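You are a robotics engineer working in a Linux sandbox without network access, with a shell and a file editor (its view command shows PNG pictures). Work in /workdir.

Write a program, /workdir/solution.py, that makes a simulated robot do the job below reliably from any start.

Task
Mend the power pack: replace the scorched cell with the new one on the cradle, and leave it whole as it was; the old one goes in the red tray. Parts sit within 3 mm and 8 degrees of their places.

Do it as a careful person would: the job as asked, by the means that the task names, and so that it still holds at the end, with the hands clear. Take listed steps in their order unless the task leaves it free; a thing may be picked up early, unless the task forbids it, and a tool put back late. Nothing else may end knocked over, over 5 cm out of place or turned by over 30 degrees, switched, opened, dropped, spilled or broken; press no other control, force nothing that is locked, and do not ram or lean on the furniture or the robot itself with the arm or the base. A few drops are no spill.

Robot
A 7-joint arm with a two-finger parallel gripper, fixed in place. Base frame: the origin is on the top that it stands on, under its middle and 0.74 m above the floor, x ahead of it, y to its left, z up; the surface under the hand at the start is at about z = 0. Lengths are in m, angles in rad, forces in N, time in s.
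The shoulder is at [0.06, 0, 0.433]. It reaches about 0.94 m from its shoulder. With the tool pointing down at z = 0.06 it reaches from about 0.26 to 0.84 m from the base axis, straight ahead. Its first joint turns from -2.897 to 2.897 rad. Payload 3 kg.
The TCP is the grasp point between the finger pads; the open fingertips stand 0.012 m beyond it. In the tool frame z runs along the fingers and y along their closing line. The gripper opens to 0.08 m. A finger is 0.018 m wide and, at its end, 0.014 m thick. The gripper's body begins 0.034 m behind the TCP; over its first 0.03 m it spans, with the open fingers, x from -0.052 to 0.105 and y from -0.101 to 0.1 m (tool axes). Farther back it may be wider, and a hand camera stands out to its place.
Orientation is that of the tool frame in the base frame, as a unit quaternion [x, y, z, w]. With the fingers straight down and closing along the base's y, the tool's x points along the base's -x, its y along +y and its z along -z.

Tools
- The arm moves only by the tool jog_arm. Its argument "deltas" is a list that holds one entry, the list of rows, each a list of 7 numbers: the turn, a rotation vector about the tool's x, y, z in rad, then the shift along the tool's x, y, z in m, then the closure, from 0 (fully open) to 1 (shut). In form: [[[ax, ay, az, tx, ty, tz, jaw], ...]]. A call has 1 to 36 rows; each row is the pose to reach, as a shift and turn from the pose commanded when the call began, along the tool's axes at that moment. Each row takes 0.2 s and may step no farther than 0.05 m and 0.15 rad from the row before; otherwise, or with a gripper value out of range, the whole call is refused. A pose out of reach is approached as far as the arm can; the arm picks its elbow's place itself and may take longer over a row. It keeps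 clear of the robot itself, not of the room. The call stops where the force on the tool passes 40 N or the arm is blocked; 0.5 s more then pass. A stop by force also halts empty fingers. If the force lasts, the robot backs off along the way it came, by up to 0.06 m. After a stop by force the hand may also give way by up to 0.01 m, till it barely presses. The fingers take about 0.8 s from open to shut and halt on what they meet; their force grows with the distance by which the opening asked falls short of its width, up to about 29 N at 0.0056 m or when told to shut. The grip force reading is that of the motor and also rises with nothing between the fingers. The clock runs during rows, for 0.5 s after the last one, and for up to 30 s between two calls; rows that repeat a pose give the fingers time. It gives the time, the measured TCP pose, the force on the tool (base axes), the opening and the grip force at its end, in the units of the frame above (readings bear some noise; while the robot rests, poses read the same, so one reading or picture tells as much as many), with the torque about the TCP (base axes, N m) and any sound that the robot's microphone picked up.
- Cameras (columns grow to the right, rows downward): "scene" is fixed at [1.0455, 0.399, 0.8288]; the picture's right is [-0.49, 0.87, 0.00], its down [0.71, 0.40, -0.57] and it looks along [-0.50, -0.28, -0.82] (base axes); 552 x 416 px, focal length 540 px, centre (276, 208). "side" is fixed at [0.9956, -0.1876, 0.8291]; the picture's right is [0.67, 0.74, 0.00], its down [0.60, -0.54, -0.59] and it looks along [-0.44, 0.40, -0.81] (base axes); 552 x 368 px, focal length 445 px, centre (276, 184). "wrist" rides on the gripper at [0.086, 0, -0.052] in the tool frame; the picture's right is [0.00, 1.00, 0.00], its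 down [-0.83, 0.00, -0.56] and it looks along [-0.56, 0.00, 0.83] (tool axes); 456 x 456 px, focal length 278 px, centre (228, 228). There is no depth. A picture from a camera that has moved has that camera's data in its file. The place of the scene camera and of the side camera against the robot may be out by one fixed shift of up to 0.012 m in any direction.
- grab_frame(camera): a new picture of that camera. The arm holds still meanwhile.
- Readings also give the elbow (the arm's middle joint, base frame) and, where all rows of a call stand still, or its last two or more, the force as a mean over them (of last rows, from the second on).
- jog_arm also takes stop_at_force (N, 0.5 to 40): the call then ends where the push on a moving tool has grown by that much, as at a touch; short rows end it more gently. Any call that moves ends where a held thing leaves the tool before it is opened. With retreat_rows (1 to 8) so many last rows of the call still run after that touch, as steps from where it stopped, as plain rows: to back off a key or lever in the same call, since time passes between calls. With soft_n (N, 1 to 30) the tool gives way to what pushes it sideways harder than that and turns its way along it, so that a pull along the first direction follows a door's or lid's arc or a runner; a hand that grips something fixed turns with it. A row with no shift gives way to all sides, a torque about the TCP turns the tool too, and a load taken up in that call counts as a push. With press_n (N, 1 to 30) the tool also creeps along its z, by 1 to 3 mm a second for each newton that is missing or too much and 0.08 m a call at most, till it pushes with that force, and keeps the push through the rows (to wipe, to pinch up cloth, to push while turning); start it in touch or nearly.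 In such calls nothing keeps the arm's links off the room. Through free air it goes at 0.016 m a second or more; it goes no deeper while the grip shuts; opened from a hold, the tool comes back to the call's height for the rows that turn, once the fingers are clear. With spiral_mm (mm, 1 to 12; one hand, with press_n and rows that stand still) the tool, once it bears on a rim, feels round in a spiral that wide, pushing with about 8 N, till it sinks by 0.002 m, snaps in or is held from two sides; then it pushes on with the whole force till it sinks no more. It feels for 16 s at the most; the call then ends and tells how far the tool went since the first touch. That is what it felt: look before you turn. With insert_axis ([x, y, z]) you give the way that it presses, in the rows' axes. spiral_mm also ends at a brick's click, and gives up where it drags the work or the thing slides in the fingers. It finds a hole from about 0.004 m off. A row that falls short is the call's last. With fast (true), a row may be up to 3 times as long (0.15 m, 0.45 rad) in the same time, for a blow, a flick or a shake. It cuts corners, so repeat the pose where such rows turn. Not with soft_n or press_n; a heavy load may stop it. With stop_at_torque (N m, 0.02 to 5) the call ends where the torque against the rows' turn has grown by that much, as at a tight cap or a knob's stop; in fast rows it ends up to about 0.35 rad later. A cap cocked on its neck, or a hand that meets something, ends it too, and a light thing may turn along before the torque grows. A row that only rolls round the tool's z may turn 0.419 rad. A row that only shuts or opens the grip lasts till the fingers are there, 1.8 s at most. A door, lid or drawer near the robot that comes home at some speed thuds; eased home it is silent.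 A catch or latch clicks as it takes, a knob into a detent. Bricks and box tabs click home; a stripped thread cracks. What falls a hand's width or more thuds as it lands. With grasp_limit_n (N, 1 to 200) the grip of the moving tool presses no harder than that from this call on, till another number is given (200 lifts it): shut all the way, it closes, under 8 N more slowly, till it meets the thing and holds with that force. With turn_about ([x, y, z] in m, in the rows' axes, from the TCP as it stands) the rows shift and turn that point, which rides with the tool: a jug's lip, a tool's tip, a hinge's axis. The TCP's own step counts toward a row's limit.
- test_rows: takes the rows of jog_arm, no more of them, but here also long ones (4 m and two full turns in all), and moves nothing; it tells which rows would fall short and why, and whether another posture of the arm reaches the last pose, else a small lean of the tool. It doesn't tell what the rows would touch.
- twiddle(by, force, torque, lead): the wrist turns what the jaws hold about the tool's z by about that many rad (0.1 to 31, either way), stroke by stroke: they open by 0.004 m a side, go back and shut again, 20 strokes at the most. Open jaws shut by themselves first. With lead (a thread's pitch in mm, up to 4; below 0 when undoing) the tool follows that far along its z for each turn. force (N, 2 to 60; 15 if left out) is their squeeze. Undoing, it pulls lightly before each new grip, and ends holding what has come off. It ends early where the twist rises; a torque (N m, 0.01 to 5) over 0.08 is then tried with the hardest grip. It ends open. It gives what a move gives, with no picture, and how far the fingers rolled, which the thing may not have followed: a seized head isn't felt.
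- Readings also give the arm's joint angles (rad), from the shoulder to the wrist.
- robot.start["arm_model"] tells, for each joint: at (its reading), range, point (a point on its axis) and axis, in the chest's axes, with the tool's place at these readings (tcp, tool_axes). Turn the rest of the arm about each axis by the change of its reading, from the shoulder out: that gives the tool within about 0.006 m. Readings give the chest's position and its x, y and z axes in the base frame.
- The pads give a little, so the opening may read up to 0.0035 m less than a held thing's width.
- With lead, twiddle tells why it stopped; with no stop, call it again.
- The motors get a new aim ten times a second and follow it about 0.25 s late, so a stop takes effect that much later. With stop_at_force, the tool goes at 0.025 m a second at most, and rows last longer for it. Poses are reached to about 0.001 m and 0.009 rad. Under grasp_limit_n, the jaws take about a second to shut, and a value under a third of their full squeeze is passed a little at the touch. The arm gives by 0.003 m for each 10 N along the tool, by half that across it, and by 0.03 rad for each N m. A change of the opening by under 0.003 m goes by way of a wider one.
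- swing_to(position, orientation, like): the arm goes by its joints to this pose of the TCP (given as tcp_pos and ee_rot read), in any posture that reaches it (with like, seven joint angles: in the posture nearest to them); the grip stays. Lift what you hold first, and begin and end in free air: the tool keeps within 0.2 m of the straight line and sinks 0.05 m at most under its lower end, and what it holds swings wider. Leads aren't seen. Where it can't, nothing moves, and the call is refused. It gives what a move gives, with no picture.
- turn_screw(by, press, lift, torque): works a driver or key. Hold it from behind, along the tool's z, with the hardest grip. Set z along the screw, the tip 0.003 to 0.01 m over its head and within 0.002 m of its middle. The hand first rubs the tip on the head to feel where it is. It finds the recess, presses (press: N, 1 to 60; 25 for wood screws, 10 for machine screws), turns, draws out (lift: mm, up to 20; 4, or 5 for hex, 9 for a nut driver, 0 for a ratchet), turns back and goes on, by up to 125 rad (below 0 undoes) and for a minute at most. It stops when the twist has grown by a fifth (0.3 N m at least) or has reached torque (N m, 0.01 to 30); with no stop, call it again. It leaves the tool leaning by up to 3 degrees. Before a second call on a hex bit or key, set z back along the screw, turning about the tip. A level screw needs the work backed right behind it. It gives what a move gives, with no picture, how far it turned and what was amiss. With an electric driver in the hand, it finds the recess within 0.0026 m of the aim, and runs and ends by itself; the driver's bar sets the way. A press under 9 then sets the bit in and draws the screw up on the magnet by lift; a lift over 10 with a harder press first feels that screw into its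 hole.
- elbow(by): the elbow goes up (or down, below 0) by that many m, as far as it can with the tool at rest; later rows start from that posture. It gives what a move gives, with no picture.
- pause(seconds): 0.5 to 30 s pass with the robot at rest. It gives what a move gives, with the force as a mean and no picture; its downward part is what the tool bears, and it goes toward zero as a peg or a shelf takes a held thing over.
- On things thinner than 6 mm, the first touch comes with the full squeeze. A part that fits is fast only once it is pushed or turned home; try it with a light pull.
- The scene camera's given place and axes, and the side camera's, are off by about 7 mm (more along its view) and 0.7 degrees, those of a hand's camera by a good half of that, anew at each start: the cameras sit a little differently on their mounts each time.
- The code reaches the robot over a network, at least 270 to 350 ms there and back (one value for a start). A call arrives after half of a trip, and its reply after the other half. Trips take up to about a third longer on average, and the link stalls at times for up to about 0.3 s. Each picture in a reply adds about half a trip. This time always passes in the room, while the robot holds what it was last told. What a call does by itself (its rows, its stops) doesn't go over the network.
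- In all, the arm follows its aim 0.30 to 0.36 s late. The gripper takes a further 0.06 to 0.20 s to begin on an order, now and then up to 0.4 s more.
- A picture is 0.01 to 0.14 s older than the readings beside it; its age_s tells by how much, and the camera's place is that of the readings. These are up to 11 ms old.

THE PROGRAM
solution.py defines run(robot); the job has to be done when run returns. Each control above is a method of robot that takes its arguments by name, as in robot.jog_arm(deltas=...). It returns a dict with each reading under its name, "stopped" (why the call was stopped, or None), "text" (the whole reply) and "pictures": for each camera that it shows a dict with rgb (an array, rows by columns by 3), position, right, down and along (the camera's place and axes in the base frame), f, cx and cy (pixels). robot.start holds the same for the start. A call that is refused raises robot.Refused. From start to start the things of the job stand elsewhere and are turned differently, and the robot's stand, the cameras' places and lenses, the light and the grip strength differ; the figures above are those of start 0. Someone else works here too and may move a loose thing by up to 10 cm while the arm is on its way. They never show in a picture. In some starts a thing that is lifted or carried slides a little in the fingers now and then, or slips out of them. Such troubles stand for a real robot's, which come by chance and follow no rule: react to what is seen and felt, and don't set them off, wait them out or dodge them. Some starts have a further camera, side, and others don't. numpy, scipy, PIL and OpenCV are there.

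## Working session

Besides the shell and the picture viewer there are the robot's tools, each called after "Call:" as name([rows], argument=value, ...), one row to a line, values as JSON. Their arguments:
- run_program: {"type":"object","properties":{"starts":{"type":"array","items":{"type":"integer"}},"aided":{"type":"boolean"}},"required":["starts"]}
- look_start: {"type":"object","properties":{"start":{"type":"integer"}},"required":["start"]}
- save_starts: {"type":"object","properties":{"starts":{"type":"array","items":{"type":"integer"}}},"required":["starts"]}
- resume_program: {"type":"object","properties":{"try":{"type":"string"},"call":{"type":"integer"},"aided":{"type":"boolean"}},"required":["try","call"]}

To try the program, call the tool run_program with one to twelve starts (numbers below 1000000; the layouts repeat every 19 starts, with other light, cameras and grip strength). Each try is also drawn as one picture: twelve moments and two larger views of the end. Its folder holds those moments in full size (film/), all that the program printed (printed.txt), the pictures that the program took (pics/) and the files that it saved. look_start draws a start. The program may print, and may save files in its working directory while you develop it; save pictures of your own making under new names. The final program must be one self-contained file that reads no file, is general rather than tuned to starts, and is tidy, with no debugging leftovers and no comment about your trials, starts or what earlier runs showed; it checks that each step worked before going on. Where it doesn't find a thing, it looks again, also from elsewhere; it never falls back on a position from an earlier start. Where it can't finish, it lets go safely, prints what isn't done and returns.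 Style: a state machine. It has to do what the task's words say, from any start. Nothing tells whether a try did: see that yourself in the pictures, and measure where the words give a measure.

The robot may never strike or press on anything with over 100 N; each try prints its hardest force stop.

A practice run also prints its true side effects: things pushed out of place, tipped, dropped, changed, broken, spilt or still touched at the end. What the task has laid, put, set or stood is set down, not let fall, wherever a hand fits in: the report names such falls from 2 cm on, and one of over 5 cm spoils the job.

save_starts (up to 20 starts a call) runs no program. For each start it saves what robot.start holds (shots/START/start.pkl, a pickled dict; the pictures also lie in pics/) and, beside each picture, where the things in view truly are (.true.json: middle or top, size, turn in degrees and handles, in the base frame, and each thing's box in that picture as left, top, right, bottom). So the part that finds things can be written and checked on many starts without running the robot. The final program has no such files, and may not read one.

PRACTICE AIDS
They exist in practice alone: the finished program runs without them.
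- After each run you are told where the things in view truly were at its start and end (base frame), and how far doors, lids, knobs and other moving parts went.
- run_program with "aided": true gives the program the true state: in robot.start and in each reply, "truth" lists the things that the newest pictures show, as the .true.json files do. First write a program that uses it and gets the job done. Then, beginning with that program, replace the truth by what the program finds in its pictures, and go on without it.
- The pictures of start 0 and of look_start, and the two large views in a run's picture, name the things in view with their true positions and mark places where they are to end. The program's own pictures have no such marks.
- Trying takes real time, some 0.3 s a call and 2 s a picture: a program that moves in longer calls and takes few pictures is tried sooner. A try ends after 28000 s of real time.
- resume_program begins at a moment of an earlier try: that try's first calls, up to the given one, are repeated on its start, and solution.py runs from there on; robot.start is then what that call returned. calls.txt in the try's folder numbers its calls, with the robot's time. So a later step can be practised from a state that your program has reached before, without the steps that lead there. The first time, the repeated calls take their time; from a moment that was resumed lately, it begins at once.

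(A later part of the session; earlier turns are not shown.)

View /workdir/pics/m2.png

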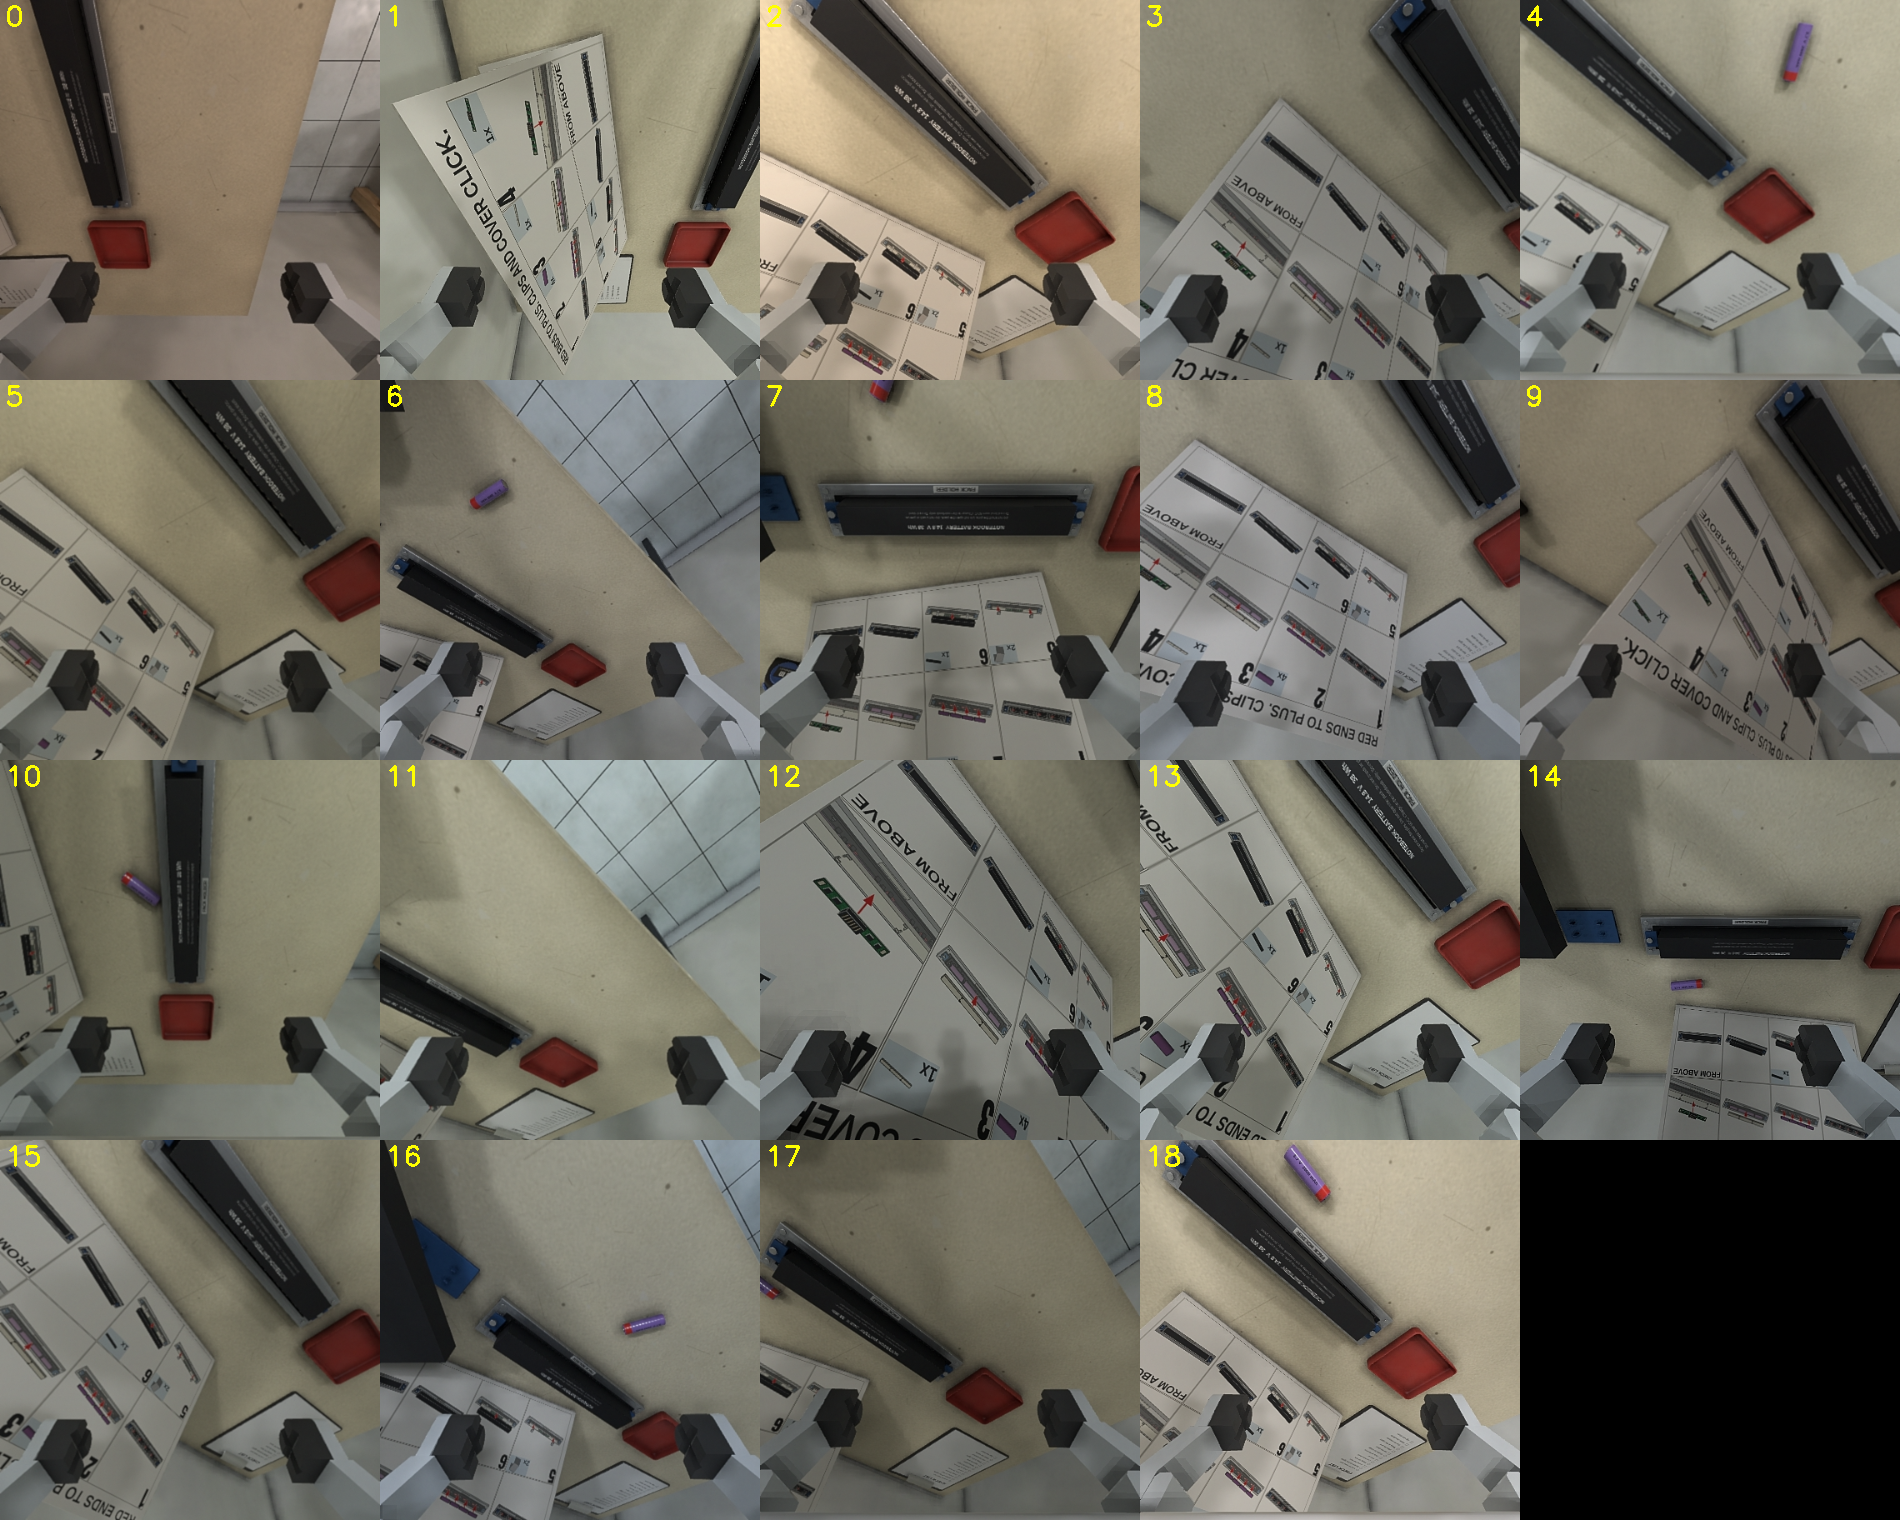

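View /workdir/pics/z7.png

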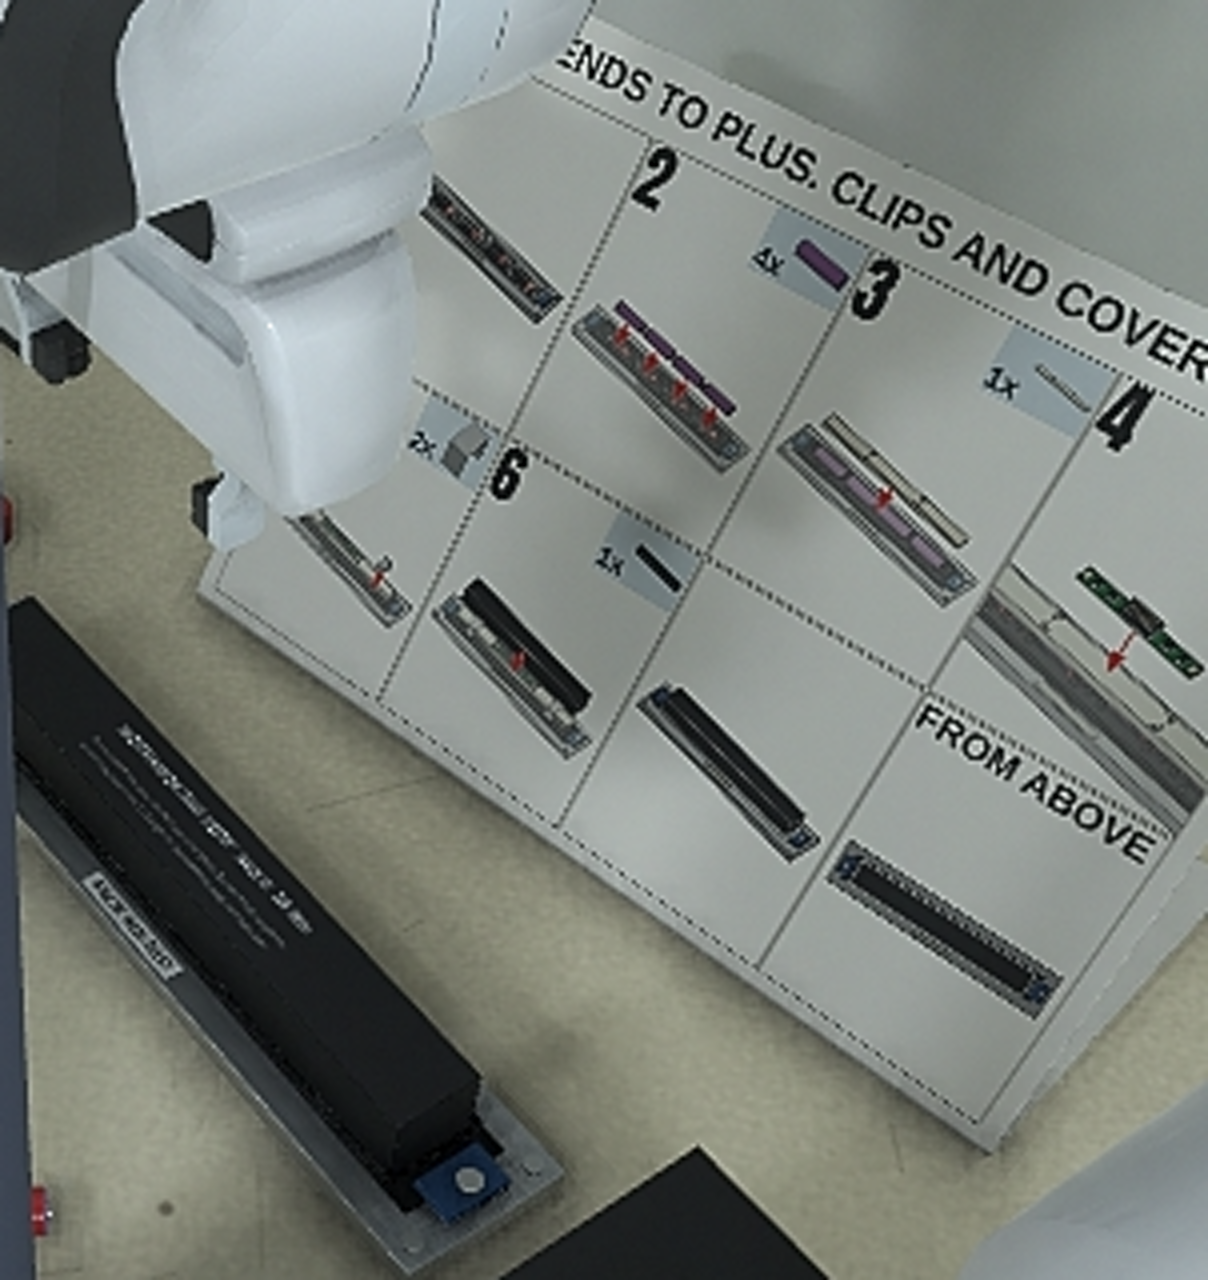

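```bash
mkdir -p /workdir/dev && cd /workdir/dev && cat > lib0.py <<'EOF'
import math, json, pickle
import numpy as np
import cv2
from scipy.spatial.transform import Rotation as Rot

def down(yaw):
    """tool x along yaw, z down"""
    c,s=math.cos(yaw),math.sin(yaw)
    return np.array([[c,s,0],[s,-c,0],[0,0,-1.0]])

class Arm:
    def __init__(s,robot):
        s.r=robot; s.take(robot.start); s.jaw=0.0 if robot.start['width']>0.078 else 1.0
        s.cp,s.cR=s.p.copy(),s.R.copy(); s.n=0
    def take(s,o):
        s.o=o; s.p=np.array(o['tcp_pos'],float); s.R=Rot.from_quat(o['ee_rot']).as_matrix()
    def rows(s,ps,**kw):
        rows=[]
        for p,R,j in ps:
            rows.append([*map(float,Rot.from_matrix(s.cR.T@R).as_rotvec()),*map(float,s.cR.T@(p-s.cp)),float(j)])
        o=s.r.jog_arm(deltas=[rows],**kw); s.take(o); s.jaw=ps[-1][2]
        if o['stopped'] or any(k in kw for k in('soft_n','press_n')): s.cp,s.cR=s.p.copy(),s.R.copy()
        else: s.cp,s.cR=np.array(ps[-1][0],float),ps[-1][1].copy()
        print('  ->',np.round(s.p,4),'err',np.round((s.p-ps[-1][0])*1000,1),'F',o['ft_force'],'M',o['moment'],'w',o['width'],'g',o['gripper_force'],'stop',o['stopped'],[ (k,o[k]) for k in o if 'sound' in k or 'mean' in k], list(o.get('pictures',{})))
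        return o
    def go(s,p=None,R=None,jaw=None,step=0.04,hold=0,**kw):
        p=s.cp if p is None else np.array(p,float); R=s.cR if R is None else R; jaw=s.jaw if jaw is None else jaw
        rv=Rot.from_matrix(s.cR.T@R).as_rotvec(); p0,R0=s.cp.copy(),s.cR.copy()
        n=max(1,math.ceil(np.linalg.norm(p-p0)/step),math.ceil(np.linalg.norm(rv)/0.14))
        ps=[(p0+(p-p0)*k/n,R0@Rot.from_rotvec(rv*k/n).as_matrix(),jaw) for k in range(1,n+1)]
        ps+=[ps[-1]]*hold
        for i in range(0,len(ps),36):
            o=s.rows(ps[i:i+36],**kw)
            if o['stopped']: break
        return o
    def swing(s,p,R,**kw):
        o=s.r.swing_to(position=[float(x) for x in p],orientation=[float(x) for x in Rot.from_matrix(R).as_quat()],**kw); s.take(o)
        s.cp,s.cR=np.array(p,float),R.copy()
        print('  swing->',np.round(s.p,4),o['stopped'],o['joint angles'])
        return o
    def snap(s,name,cam='wrist'):
        o=s.r.grab_frame(camera=cam); pic=o['pictures'][cam]
        pickle.dump(dict(pic=pic,p=s.p,R=s.R,truth=o.get('truth')),open(name+'.pkl','wb'))
        cv2.imwrite(name+'.png',pic['rgb'][:,:,::-1])
        return o
CAM_P=np.array([0.086,0,-0.052]); CAM_A=np.array([-0.5624,0,0.8268]); CAM_D=np.array([-0.8268,0,-0.5624]); CAM_R=np.array([0,1.,0])
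def cam_pose(pos,along,dn):
    along=np.array(along,float); along/=np.linalg.norm(along)
    dn=np.array(dn,float); dn-=along*(dn@along); dn/=np.linalg.norm(dn)
    rt=np.cross(dn,along)
    R=np.c_[rt,dn,along]@np.c_[CAM_R,CAM_D,CAM_A].T
    R=Rot.from_matrix(R).as_matrix()
    return np.array(pos)-R@CAM_P,R
def W(w): return 1-w/0.08
EOF
cat > e1.py <<'EOF'
def run(robot):
    a=Arm(robot)
    print(robot.start['truth'])
    o=a.go([0.479,0.2,0.30]); print(o['text']); print(o.keys())
    R=down(math.pi)
    a.go([0.45,0.135,0.14],R); o=a.snap('a0'); print(o['text']); print(o.keys())
    a.go([0.36,0.135,0.09],R); a.snap('a1')
    a.go([0.70,0.135,0.10],R); a.snap('a2')
    R=down(math.pi/2)
    a.go([0.5,0.135,0.20],R); a.snap('a3')
    a.go([0.5,0.135,0.09],R); a.snap('a4')
    a.go([0.36,0.135,0.09],R); a.snap('a5')
    a.go([0.64,0.135,0.09],R); a.snap('a6')
    a.go([0.5,0.135,0.25],R)
    for i,(x,z) in enumerate([(0.65,0.27),(0.55,0.27),(0.45,0.27),(0.45,0.19),(0.55,0.19),(0.65,0.19)]):
        p,R=cam_pose([x,0.02+(0.27-z)*0.5,z],[0,-1,-0.75],[0,0,-1])
        print(p)
        a.go(p,R); a.snap(f'l{i}')
EOF
cat lib0.py e1.py > ../solution.py; cat ../shots/0/pics/000_side.true.json | head -c 100
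```

```text
{"time_s": 0.0, "things": [{"name": "cell", "centre": [0.318, -0.06, 0.009], "size": [0.065, 0.018, 
```

```bash
cd /workdir/dev && python3 - <<'EOF'
import pickle,numpy as np
d=pickle.load(open('../shots/0/start.pkl','rb'))['pictures']['scene']
for u,v in [(88,261),(238,122)]:
    r=d['along']+d['right']*(u-d['cx'])/d['f']+d['down']*(v-d['cy'])/d['f']
    print(d['position']-r*d['position'][2]/r[2])
EOF
sed -i 's/p,R=cam_pose(\[x,0.02+(0.27-z)\*0.5,z\],\[0,-1,-0.75\],\[0,0,-1\])/p,R=cam_pose([x,-0.02+(0.27-z)*0.5,z],[0,-1,-0.85],[0,0,1])/' e1.py; cat lib0.py e1.py > ../solution.py
```

```text
[ 0.79975183 -0.11882311  0.        ]
[ 0.38483416 -0.0667319   0.        ]
```

Call:
run_program(starts=[0], aided=true)

```text
start 0: the program ran to its end; ended at 36 s after 28 calls; force stops 0; side effects: none; picture: runs/003_start0/film.png
truly, at the start (base frame, m): cell middle [0.318, -0.06, 0.009], turned 108.0 degrees; battery cover middle [0.5, 0.135, 0.032], turned 180.0 degrees; scrap top [0.795, 0.135, 0.004], turned 180.0 degrees; cradle middle [0.22, 0.15, 0.008], turned 180.0 degrees
truly, at the end (base frame, m): cell middle [0.318, -0.06, 0.009], turned 108.0 degrees; battery cover middle [0.5, 0.135, 0.032], turned 180.0 degrees; scrap top [0.795, 0.135, 0.004], turned 180.0 degrees; leaflet middle [0.583, -0.181, 0.133], turned 174.0 degrees; red tray middle [0.795, 0.135, 0.011], turned 180.0 degrees; clipboard middle [0.96, -0.155, 0.009], turned -177.0 degrees
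orce: 0.0
joint angles: [0.511, -0.035, -0.068, 2.498, -0.002, 0.679, 0.445]
elbow: [0.1254, 0.0292, 0.7494]
joints allow a turn about the tool's z of: [1.571, -4.014]
chest position: [-0.0001, 0.0001, 0.433]
chest axes: [[1.0, 0.0, 0.0], [0.0, 1.0, 0.0], [0.0, 0.0, 1.0]]
dict_keys(['stopped', 'text', 'time', 'tcp_pos', 'ee_rot', 'ft_force', 'moment', 'width', 'gripper_force', 'joint angles', 'elbow', "joints allow a turn about the tool's z of", 'chest position', 'chest axes', 'truth', 'pictures'])
  -> [0.4502 0.1347 0.1401] err [ 0.2 -0.3  0.1] F [0.0, -0.2, -0.4] M [0.03, -0.02, -0.01] w 0.0798 g 0.1 stop None [] []
taken
dict_keys(['stopped', 'text', 'taken', 'truth', 'pictures'])
  -> [0.3589 0.1346 0.0912] err [-1.1 -0.4  1.2] F [-1.3, 0.1, 0.0] M [0.0, 0.01, -0.01] w 0.0798 g 0.1 stop None [] []
  -> [0.6995 0.1342 0.1018] err [-0.5 -0.8  1.8] F [0.3, -0.8, 0.0] M [0.0, 0.03, -0.01] w 0.0798 g 0.0 stop None [] []
  -> [0.5011 0.1355 0.1999] err [ 1.1  0.5 -0.1] F [-0.8, 0.3, 0.3] M [-0.01, 0.0, 0.0] w 0.0798 g 0.0 stop None [] []
  -> [0.4999 0.1349 0.0894] err [-0.1 -0.1 -0.6] F [-1.0, 0.1, 0.1] M [0.03, -0.01, 0.0] w 0.0798 g 0.0 stop None [] []
  -> [0.3586 0.1357 0.0909] err [-1.4  0.7  0.9] F [0.0, -0.3, -0.7] M [0.04, 0.0, 0.0] w 0.0798 g 0.2 stop None [] []
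  -> [0.6399 0.1353 0.0916] err [-0.1  0.3  1.6] F [-0.4, -0.4, 0.2] M [0.0, 0.0, -0.02] w 0.0798 g 0.1 stop None [] []
  -> [0.5003 0.1355 0.2515] err [0.3 0.5 1.5] F [-0.4, -0.2, 0.7] M [0.0, -0.01, -0.02] w 0.0798 g 0.0 stop None [] []
[ 0.65       -0.11672656  0.24272415]
  -> [ 0.6498 -0.1168  0.2423] err [-0.2 -0.1 -0.4] F [-0.4, -0.5, 0.0] M [0.06, 0.01, 0.0] w 0.0798 g 0.0 stop None [] []
[ 0.55       -0.11672656  0.24272415]
  -> [ 0.5491 -0.1163  0.2439] err [-0.9  0.4  1.2] F [0.0, -0.6, 0.3] M [0.01, 0.03, 0.0] w 0.0798 g 0.1 stop None [] []
[ 0.45       -0.11672656  0.24272415]
  -> [ 0.4499 -0.1145  0.2423] err [-0.1  2.2 -0.4] F [0.4, 0.0, -0.1] M [0.01, 0.01, -0.01] w 0.0798 g 0.0 stop None [] []
[ 0.45       -0.07672656  0.16272415]
  -> [ 0.4498 -0.0757  0.1632] err [-0.2  1.   0.5] F [-0.6, -0.1, 0.0] M [0.02, 0.03, -0.01] w 0.0798 g 0.1 stop None [] []
[ 0.55       -0.07672656  0.16272415]
  -> [ 0.5494 -0.0755  0.1626] err [-0.6  1.2 -0.1] F [-0.3, 0.7, 0.6] M [-0.01, -0.01, 0.02] w 0.0798 g 0.0 stop None [] []
[ 0.65       -0.07672656  0.16272415]
  -> [ 0.65   -0.0758  0.1613] err [ 0.   0.9 -1.4] F [0.4, 0.8, 0.5] M [0.01, 0.02, 0.02] w 0.0798 g 0.0 stop None [] []
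```

```bash
cd /workdir; ls runs/003_start0 runs/003_start0/pics; head -30 runs/003_start0/printed.txt; cat > dev/mont.py <<'EOF'
import sys,cv2,numpy as np
# mont.py out cols scale files...
out,cols,sc=sys.argv[1],int(sys.argv[2]),float(sys.argv[3])
ims=[]
import os
g=float(os.environ.get('G',1))
for f in sys.argv[4:]:
    im=cv2.imread(f)
    if g!=1: im=(255*(im/255.)**g).astype(np.uint8)
    im=cv2.resize(im,None,fx=sc,fy=sc,interpolation=cv2.INTER_CUBIC if sc>1 else cv2.INTER_AREA)
    cv2.putText(im,f.split('/')[-1][:-4],(5,18),0,0.6,(0,255,255),1); ims.append(im)
H=max(i.shape[0] for i in ims);W=max(i.shape[1] for i in ims)
ims=[cv2.copyMakeBorder(i,0,H-i.shape[0],0,W-i.shape[1],0) for i in ims]
while len(ims)%cols: ims.append(ims[0]*0)
cv2.imwrite('/workdir/pics/'+out+'.png',np.vstack([np.hstack(ims[i:i+cols]) for i in range(0,len(ims),cols)]))
EOF
D=runs/003_start0; find . -name 'a0.png'
```

```text
runs/003_start0:
a0.pkl
a0.png
a1.pkl
a1.png
a2.pkl
a2.png
a3.pkl
a3.png
a4.pkl
a4.png
a5.pkl
a5.png
a6.pkl
a6.png
calls.txt
film
film.png
l0.pkl
l0.png
l1.pkl
l1.png
l2.pkl
l2.png
l3.pkl
l3.png
l4.pkl
l4.png
l5.pkl
l5.png
pics
printed.txt
solution.py

runs/003_start0/pics:
000_scene.json
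000_scene.png
000_side.json
000_side.png
000_wrist.json
000_wrist.png
003_wrist.json
003_wrist.png
006_wrist.json
006_wrist.png
008_wrist.json
008_wrist.png
011_wrist.json
011_wrist.png
013_wrist.json
013_wrist.png
015_wrist.json
015_wrist.png
018_wrist.json
018_wrist.png
022_wrist.json
022_wrist.png
024_wrist.json
024_wrist.png
026_wrist.json
026_wrist.png
029_wrist.json
029_wrist.png
031_wrist.json
031_wrist.png
033_wrist.json
033_wrist.png
[{'name': 'cell', 'centre': [0.318, -0.06, 0.009], 'size': [0.065, 0.018, 0.018], 'yaw': 108.0, 'tilt': 0, 'foot_top_z': [0.0, 0.018]}, {'name': 'battery cover', 'centre': [0.5, 0.135, 0.032], 'size': [0.302, 0.04, 0.034], 'yaw': 180.0, 'tilt': 0, 'foot_top_z': [0.015, 0.049]}, {'name': 'scrap', 'top': [0.795, 0.135, 0.004], 'size': [0.134, 0.114], 'yaw': 180.0}, {'name': 'cradle', 'centre': [0.22, 0.15, 0.008], 'size': [0.096, 0.064, 0.015], 'yaw': 180.0, 'tilt': 0, 'foot_top_z': [0.0, 0.015]}]
  -> [0.48   0.2004 0.2982] err [ 1.   0.4 -1.8] F [-0.2, 0.0, -0.5] M [0.01, 0.0, 0.0] w 0.0798 g 0.0 stop None [] []
time: 1.5
tcp_pos: [0.48, 0.2004, 0.2982]
ee_rot: [0.0, 1.0, 0.001, 0.0]
ft_force: [-0.2, 0.0, -0.5]
moment: [0.01, 0.0, 0.0]
width: 0.0798
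gripper_force: 0.0
joint angles: [0.511, -0.035, -0.068, 2.498, -0.002, 0.679, 0.445]
elbow: [0.1254, 0.0292, 0.7494]
joints allow a turn about the tool's z of: [1.571, -4.014]
chest position: [-0.0001, 0.0001, 0.433]
chest axes: [[1.0, 0.0, 0.0], [0.0, 1.0, 0.0], [0.0, 0.0, 1.0]]
dict_keys(['stopped', 'text', 'time', 'tcp_pos', 'ee_rot', 'ft_force', 'moment', 'width', 'gripper_force', 'joint angles', 'elbow', "joints allow a turn about the tool's z of", 'chest position', 'chest axes', 'truth', 'pictures'])
  -> [0.4502 0.1347 0.1401] err [ 0.2 -0.3  0.1] F [0.0, -0.2, -0.4] M [0.03, -0.02, -0.01] w 0.0798 g 0.1 stop None [] []
taken
dict_keys(['stopped', 'text', 'taken', 'truth', 'pictures'])
  -> [0.3589 0.1346 0.0912] err [-1.1 -0.4  1.2] F [-1.3, 0.1, 0.0] M [0.0, 0.01, -0.01] w 0.0798 g 0.1 stop None [] []
  -> [0.6995 0.1342 0.1018] err [-0.5 -0.8  1.8] F [0.3, -0.8, 0.0] M [0.0, 0.03, -0.01] w 0.0798 g 0.0 stop None [] []
  -> [0.5011 0.1355 0.1999] err [ 1.1  0.5 -0.1] F [-0.8, 0.3, 0.3] M [-0.01, 0.0, 0.0] w 0.0798 g 0.0 stop None [] []
  -> [0.4999 0.1349 0.0894] err [-0.1 -0.1 -0.6] F [-1.0, 0.1, 0.1] M [0.03, -0.01, 0.0] w 0.0798 g 0.0 stop None [] []
  -> [0.3586 0.1357 0.0909] err [-1.4  0.7  0.9] F [0.0, -0.3, -0.7] M [0.04, 0.0, 0.0] w 0.0798 g 0.2 stop None [] []
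  -> [0.6399 0.1353 0.0916] err [-0.1  0.3  1.6] F [-0.4, -0.4, 0.2] M [0.0, 0.0, -0.02] w 0.0798 g 0.1 stop None [] []
  -> [0.5003 0.1355 0.2515] err [0.3 0.5 1.5] F [-0.4, -0.2, 0.7] M [0.0, -0.01, -0.02] w 0.0798 g 0.0 stop None [] []
[ 0.65       -0.11672656  0.24272415]
  -> [ 0.6498 -0.1168  0.2423] err [-0.2 -0.1 -0.4] F [-0.4, -0.5, 0.0] M [0.06, 0.01, 0.0] w 0.0798 g 0.0 stop None [] []
[ 0.55       -0.11672656  0.24272415]
  -> [ 0.5491 -0.1163  0.2439] err [-0.9  0.4  1.2] F [0.0, -0.6, 0.3] M [0.01, 0.03, 0.0] w 0.0798 g 0.1 stop None [] []
[ 0.45       -0.11672656  0.24272415]
./runs/003_start0/a0.png
```

```bash
cd /workdir; D=runs/003_start0; G=0.7 python3 dev/mont.py a 3 1.2 $D/a[1-6].png; G=0.8 python3 dev/mont.py l 3 1.2 $D/l?.png; cat $D/calls.txt | head
```

```text
1 1.5 s jog_arm
2 3.4 s jog_arm
3 3.7 s grab_frame
4 5.4 s jog_arm
5 5.8 s grab_frame
6 8.7 s jog_arm
7 9.0 s grab_frame
8 12.6 s jog_arm
9 12.9 s grab_frame
10 14.7 s jog_arm
```

View /workdir/pics/a.png

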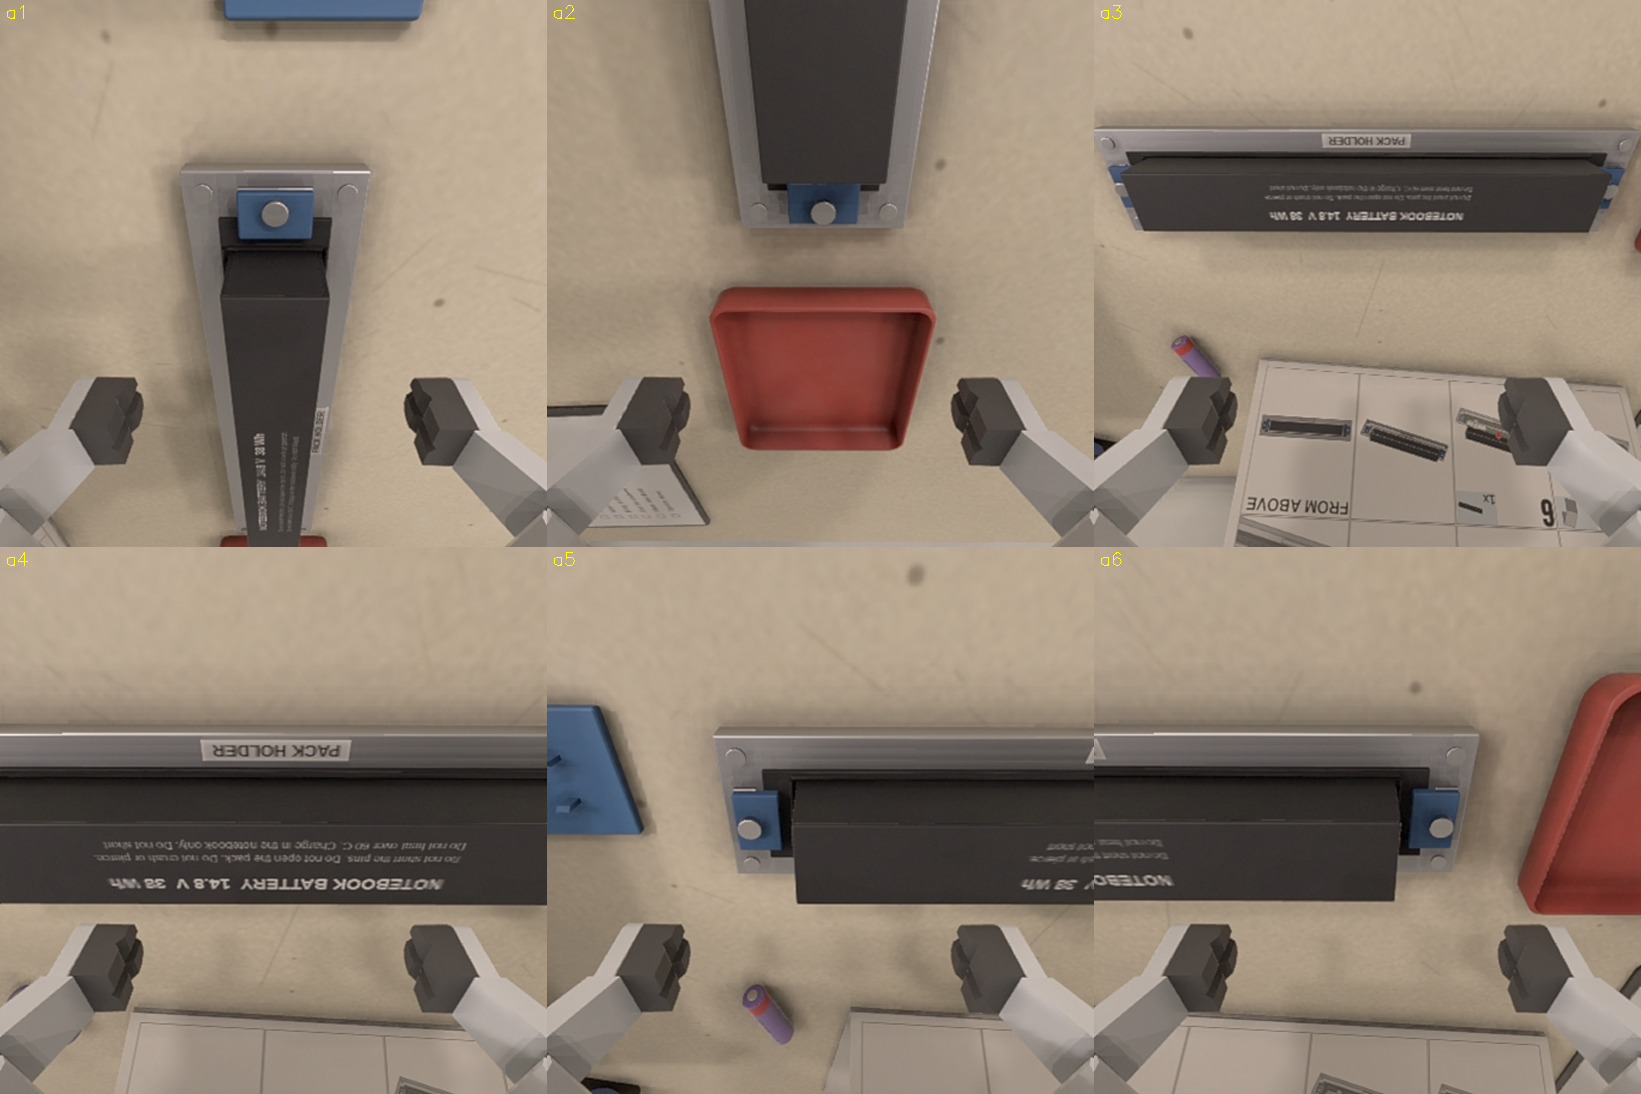

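View /workdir/pics/l.png

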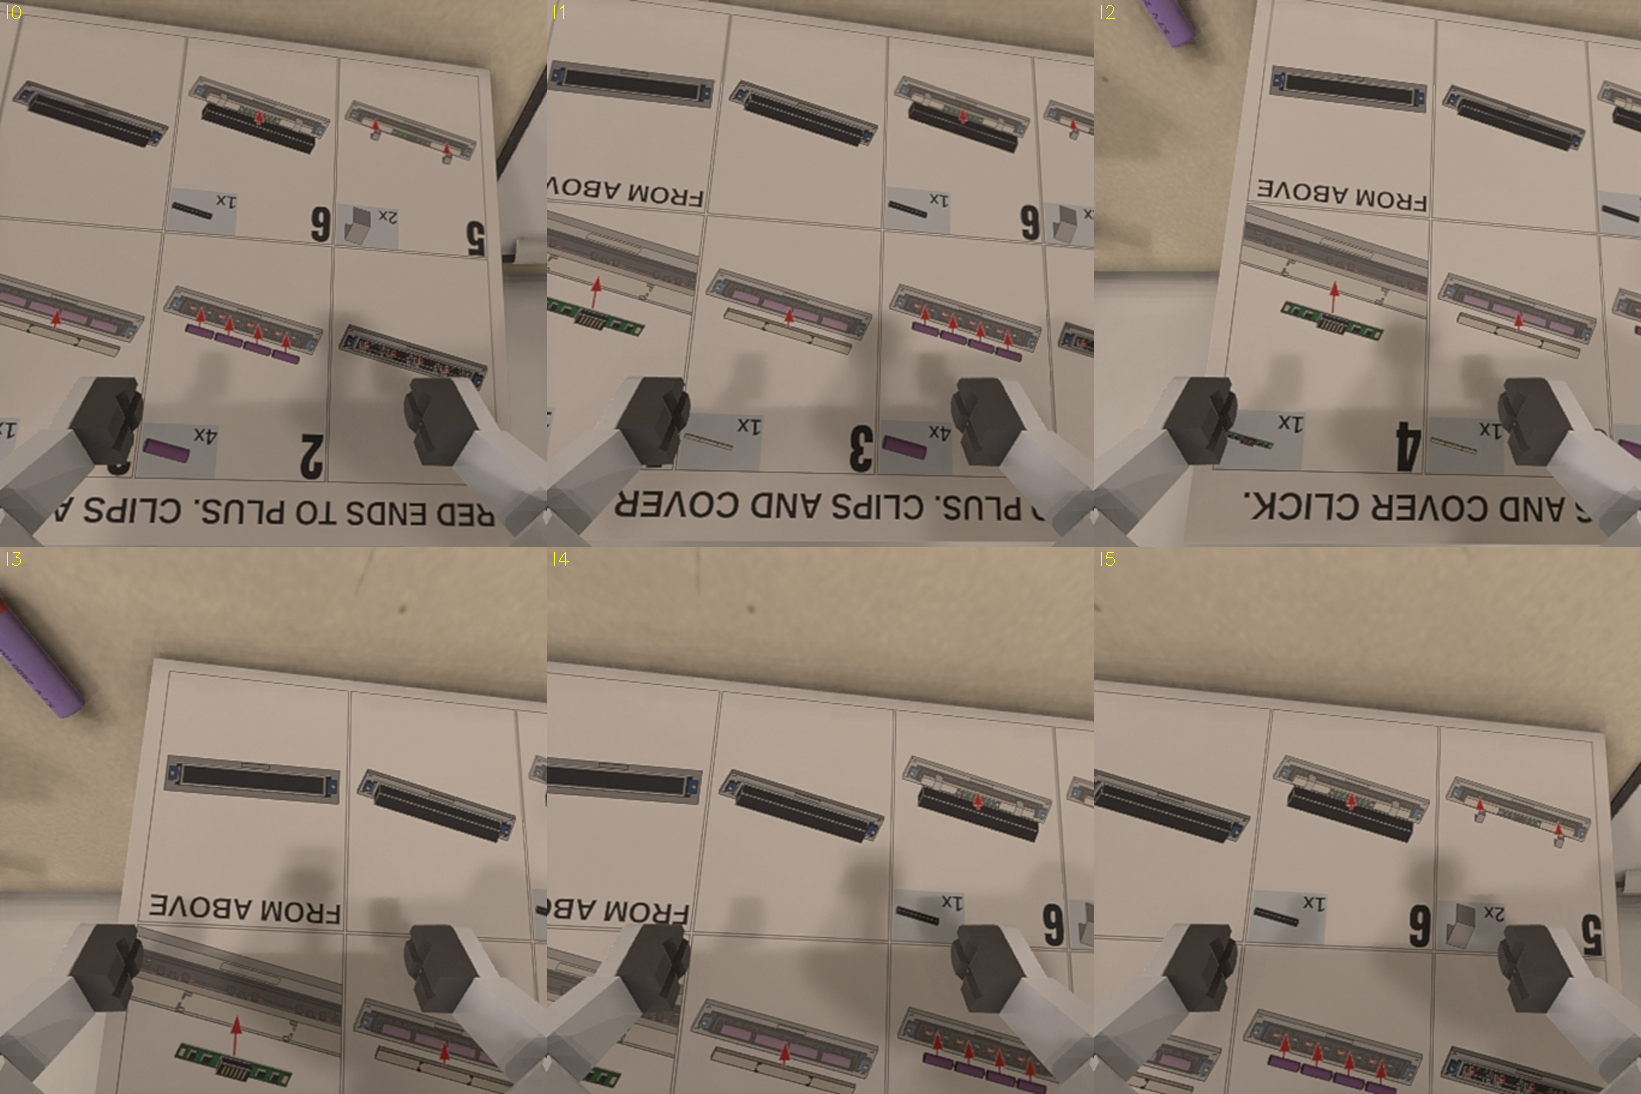

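```bash
cd /workdir/dev && cat > e2.py <<'EOF'
def run(robot):
    a=Arm(robot)
    R=down(math.pi)
    a.go([0.5,0.135,0.10],R)
    a.go([0.5,0.135,0.038],R,step=0.02,hold=1,stop_at_force=10); a.snap('g0')
    a.go(jaw=1.0,hold=2); a.snap('g1')
    for i in range(8):
        o=a.go(a.cp+[0,0,0.002],hold=1); print(o['text'] if i==0 else [l for l in o['text'].split('\n') if 'ound' in l or 'hear' in l])
    a.snap('g2')
    a.go([0.5,0.135,0.12]); a.snap('g3'); a.snap('g3s','side')
    a.go([0.5,0.26,0.12])
    a.go([0.5,0.26,0.04])
    a.go([0.5,0.26,0.015],stop_at_force=4)
    a.go(jaw=0,hold=2)
    a.go([0.5,0.26,0.12])
    o=a.snap('c0')
    R=down(math.pi)
    for i,x in enumerate([0.40,0.5,0.6]):
        a.go([x,0.135,0.08],R); o=a.snap(f'a{i}'); print(o['truth'])
    R=down(math.pi/2)
    for i,x in enumerate([0.40,0.5,0.6]):
        a.go([x,0.115,0.08],R); o=a.snap(f'b{i}'); print(o['truth'])
EOF
cat lib0.py e2.py > ../solution.py
```

```text
(no output)
```

Call:
run_program(starts=[0], aided=true)

```text
start 0: the program ran to its end; ended at 46 s after 35 calls; force stops 0; side effects: none; picture: runs/004_start0/film.png
truly, at the start (base frame, m): cell middle [0.318, -0.06, 0.009], turned 108.0 degrees; battery cover middle [0.5, 0.135, 0.032], turned 180.0 degrees; scrap top [0.795, 0.135, 0.004], turned 180.0 degrees; cradle middle [0.22, 0.15, 0.008], turned 180.0 degrees
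truly, at the end (base frame, m): cell middle [0.318, -0.06, 0.009], turned 108.0 degrees; cell retainer middle [0.5, 0.135, 0.033], turned 180.0 degrees; protection board middle [0.5, 0.135, 0.041], turned 180.0 degrees; steel clip middle [0.606, 0.135, 0.027], turned 180.0 degrees; steel clip middle [0.393, 0.135, 0.027], turned 180.0 degrees; battery cover middle [0.499, 0.261, 0.017], turned 180.0 degrees; scrap top [0.795, 0.135, 0.004], turned 180.0 degrees; red tray middle [0.795, 0.135, 0.011], turned 180.0 degrees; leaflet middle [0.583, -0.181, 0.133], turned 174.0 degrees; cradle middle [0.22, 0.15, 0.008], turned 180.0 degrees
.06, 0.009], 'size': [0.065, 0.018, 0.018], 'yaw': 108.0, 'tilt': 0, 'foot_top_z': [0.0, 0.018]}, {'name': 'cell retainer', 'centre': [0.5, 0.135, 0.033], 'size': [0.294, 0.024, 0.013], 'yaw': 180.0, 'tilt': 0, 'foot_top_z': [0.027, 0.039]}, {'name': 'protection board', 'centre': [0.5, 0.135, 0.041], 'size': [0.11, 0.016, 0.01], 'yaw': 180.0, 'tilt': 0, 'foot_top_z': [0.036, 0.046]}, {'name': 'steel clip', 'centre': [0.606, 0.135, 0.027], 'size': [0.018, 0.029, 0.023], 'yaw': 180.0, 'tilt': 0, 'foot_top_z': [0.015, 0.038]}, {'name': 'battery cover', 'centre': [0.499, 0.261, 0.017], 'size': [0.302, 0.04, 0.034], 'yaw': 180.0, 'tilt': 0, 'foot_top_z': [0.0, 0.034]}, {'name': 'scrap', 'top': [0.795, 0.135, 0.004], 'size': [0.134, 0.114], 'yaw': 180.0}, {'name': 'cradle', 'centre': [0.22, 0.15, 0.008], 'size': [0.096, 0.064, 0.015], 'yaw': 180.0, 'tilt': 0, 'foot_top_z': [0.0, 0.015]}, {'name': 'leaflet', 'centre': [0.583, -0.181, 0.133], 'size': [0.42, 0.193, 0.265], 'yaw': 174.0, 'tilt': 0, 'foot_top_z': [0.0, 0.265]}, {'name': 'red tray', 'centre': [0.795, 0.135, 0.011], 'size': [0.14, 0.12, 0.022], 'yaw': 180.0, 'tilt': 0, 'foot_top_z':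 [0.0, 0.022]}]
  -> [0.6013 0.1147 0.078 ] err [ 1.3 -0.3 -2. ] F [-0.5, 0.5, -0.4] M [-0.01, 0.03, 0.01] w 0.0796 g 0.1 stop None [] []
[{'name': 'cell', 'centre': [0.318, -0.06, 0.009], 'size': [0.065, 0.018, 0.018], 'yaw': 108.0, 'tilt': 0, 'foot_top_z': [0.0, 0.018]}, {'name': 'cell retainer', 'centre': [0.5, 0.135, 0.033], 'size': [0.294, 0.024, 0.013], 'yaw': 180.0, 'tilt': 0, 'foot_top_z': [0.027, 0.039]}, {'name': 'protection board', 'centre': [0.5, 0.135, 0.041], 'size': [0.11, 0.016, 0.01], 'yaw': 180.0, 'tilt': 0, 'foot_top_z': [0.036, 0.046]}, {'name': 'steel clip', 'centre': [0.606, 0.135, 0.027], 'size': [0.018, 0.029, 0.023], 'yaw': 180.0, 'tilt': 0, 'foot_top_z': [0.015, 0.038]}, {'name': 'battery cover', 'centre': [0.499, 0.261, 0.017], 'size': [0.302, 0.04, 0.034], 'yaw': 180.0, 'tilt': 0, 'foot_top_z': [0.0, 0.034]}, {'name': 'scrap', 'top': [0.795, 0.135, 0.004], 'size': [0.134, 0.114], 'yaw': 180.0}, {'name': 'red tray', 'centre': [0.795, 0.135, 0.011], 'size': [0.14, 0.12, 0.022], 'yaw': 180.0, 'tilt': 0, 'foot_top_z': [0.0, 0.022]}, {'name': 'leaflet', 'centre': [0.583, -0.181, 0.133], 'size': [0.42, 0.193, 0.265], 'yaw': 174.0, 'tilt': 0, 'foot_top_z': [0.0, 0.265]}, {'name': 'cradle', 'centre': [0.22, 0.15, 0.008], 'size': [0.096, 0.064, 0.015], 'yaw': 180.0, 'tilt': 0, 'foot_top_z': [0.0, 0.015]}]
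```

```bash
cd /workdir; D=runs/004_start0; grep -v "^\[{" $D/printed.txt | grep -v '^\[\]' | cut -c1-200 | head -48; G=0.7 python3 dev/mont.py a 3 1.3 $D/a?.png $D/b?.png
```

```text
  -> [0.5005 0.1374 0.1002] err [0.5 2.4 0.2] F [-0.2, 0.0, -0.5] M [0.02, 0.0, 0.0] w 0.0798 g 0.0 stop None [] []
  -> [0.5    0.1364 0.0377] err [ 0.   1.4 -0.3] F [0.0, -0.1, -0.4] M [0.02, -0.02, -0.01] w 0.0798 g 0.1 stop None [] []
  -> [0.5    0.1351 0.0379] err [ 0.   0.1 -0.1] F [-2.7, -0.8, 0.7] M [-0.35, -0.25, 0.16] w 0.0396 g 28.5 stop None [('mean force', [-0.72, -2.56, 0.51])] []
  -> [0.5    0.1351 0.0379] err [ 0.   0.1 -2.1] F [-0.5, -0.4, -3.6] M [-0.48, -0.18, 0.07] w 0.0396 g 29.4 stop None [] []
time: 10.2
tcp_pos: [0.5, 0.1351, 0.0379]
ee_rot: [0.001, 1.0, -0.001, -0.001]
ft_force: [-0.5, -0.4, -3.6]
moment: [-0.48, -0.18, 0.07]
width: 0.0396
gripper_force: 29.4
joint angles: [0.323, 0.695, -0.01, 2.382, 0.075, 0.068, 0.243]
elbow: [0.3109, 0.0847, 0.6221]
joints allow a turn about the tool's z of: [2.618, -4.887]
chest position: [-0.0001, 0.0001, 0.433]
chest axes: [[1.0, 0.0, -0.0001], [0.0, 1.0, 0.0], [0.0001, 0.0, 1.0]]
  -> [0.501  0.1357 0.0416] err [ 1.   0.7 -0.4] F [-0.6, 0.8, -0.9] M [0.04, 0.0, -0.02] w 0.0396 g 29.0 stop None [] []
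['heard: pop']
  -> [0.5014 0.1354 0.0442] err [1.4 0.4 0.2] F [0.3, -0.3, -0.6] M [0.0, 0.0, 0.01] w 0.0396 g 29.6 stop None [] []
  -> [0.5002 0.1351 0.0459] err [ 0.2  0.1 -0.1] F [0.1, 0.1, 0.0] M [0.0, -0.04, 0.01] w 0.0396 g 29.0 stop None [] []
  -> [0.5004 0.135  0.0476] err [ 0.4  0.  -0.4] F [0.4, 0.3, -0.8] M [-0.04, 0.02, -0.03] w 0.0396 g 29.1 stop None [] []
  -> [0.5004 0.135  0.0494] err [ 0.4  0.  -0.6] F [0.0, -0.3, -1.2] M [0.04, -0.01, 0.0] w 0.0396 g 29.8 stop None [] []
  -> [0.5004 0.1351 0.0522] err [0.4 0.1 0.2] F [0.9, 0.1, -1.4] M [0.0, 0.0, -0.03] w 0.0396 g 29.2 stop None [] []
  -> [0.5003 0.1351 0.0539] err [ 0.3  0.1 -0.1] F [0.2, -0.6, -0.9] M [-0.01, 0.0, 0.01] w 0.0396 g 28.7 stop None [] []
  -> [0.5    0.1361 0.1191] err [ 0.   1.1 -0.9] F [-0.2, 0.7, -0.5] M [-0.01, -0.02, 0.01] w 0.0396 g 28.5 stop None [] []
  -> [0.4982 0.2601 0.1206] err [-1.8  0.1  0.6] F [0.3, 0.2, -0.4] M [-0.04, 0.02, 0.0] w 0.0396 g 28.8 stop None [] []
  -> [0.4987 0.2611 0.0416] err [-1.3  1.1  1.6] F [1.1, 0.3, 0.3] M [0.0, 0.01, 0.01] w 0.0396 g 28.6 stop None [] []
  -> [0.4997 0.2604 0.0229] err [-0.3  0.4  7.9] F [-0.2, -0.2, 0.7] M [-0.02, 0.21, 0.07] w 0.0396 g 29.9 stop stopped in row 1: the force on the tool changed by as much as was asked; the commanded p
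  -> [0.4996 0.2604 0.0228] err [-0.1  0.  -0.1] F [0.0, 0.0, 0.3] M [0.01, -0.01, -0.05] w 0.0796 g 0.0 stop None [('mean force', [-0.04, 0.03, 0.25])] []
  -> [0.5015 0.2593 0.1181] err [ 1.5 -0.7 -1.9] F [-0.4, -0.3, -0.1] M [-0.03, 0.02, 0.0] w 0.0796 g 0.1 stop None [] []
  -> [0.3996 0.1339 0.0788] err [-0.4 -1.1 -1.2] F [-0.6, -0.7, -0.4] M [0.0, 0.03, 0.02] w 0.0796 g 0.0 stop None [] []
  -> [0.5019 0.1346 0.0783] err [ 1.9 -0.4 -1.7] F [0.0, 0.1, -0.4] M [0.01, 0.03, 0.02] w 0.0796 g 0.0 stop None [] []
  -> [0.6012 0.1365 0.0791] err [ 1.2  1.5 -0.9] F [0.6, 0.4, -0.6] M [0.0, -0.02, -0.01] w 0.0796 g 0.1 stop None [] []
  -> [0.4005 0.1132 0.078 ] err [ 0.5 -1.8 -2. ] F [0.7, 0.2, 0.0] M [0.0, 0.02, -0.03] w 0.0796 g 0.1 stop None [] []
  -> [0.5007 0.1137 0.0776] err [ 0.7 -1.3 -2.4] F [0.2, 0.0, 0.7] M [0.01, 0.01, -0.02] w 0.0796 g 0.1 stop None [] []
  -> [0.6013 0.1147 0.078 ] err [ 1.3 -0.3 -2. ] F [-0.5, 0.5, -0.4] M [-0.01, 0.03, 0.01] w 0.0796 g 0.1 stop None [] []
```

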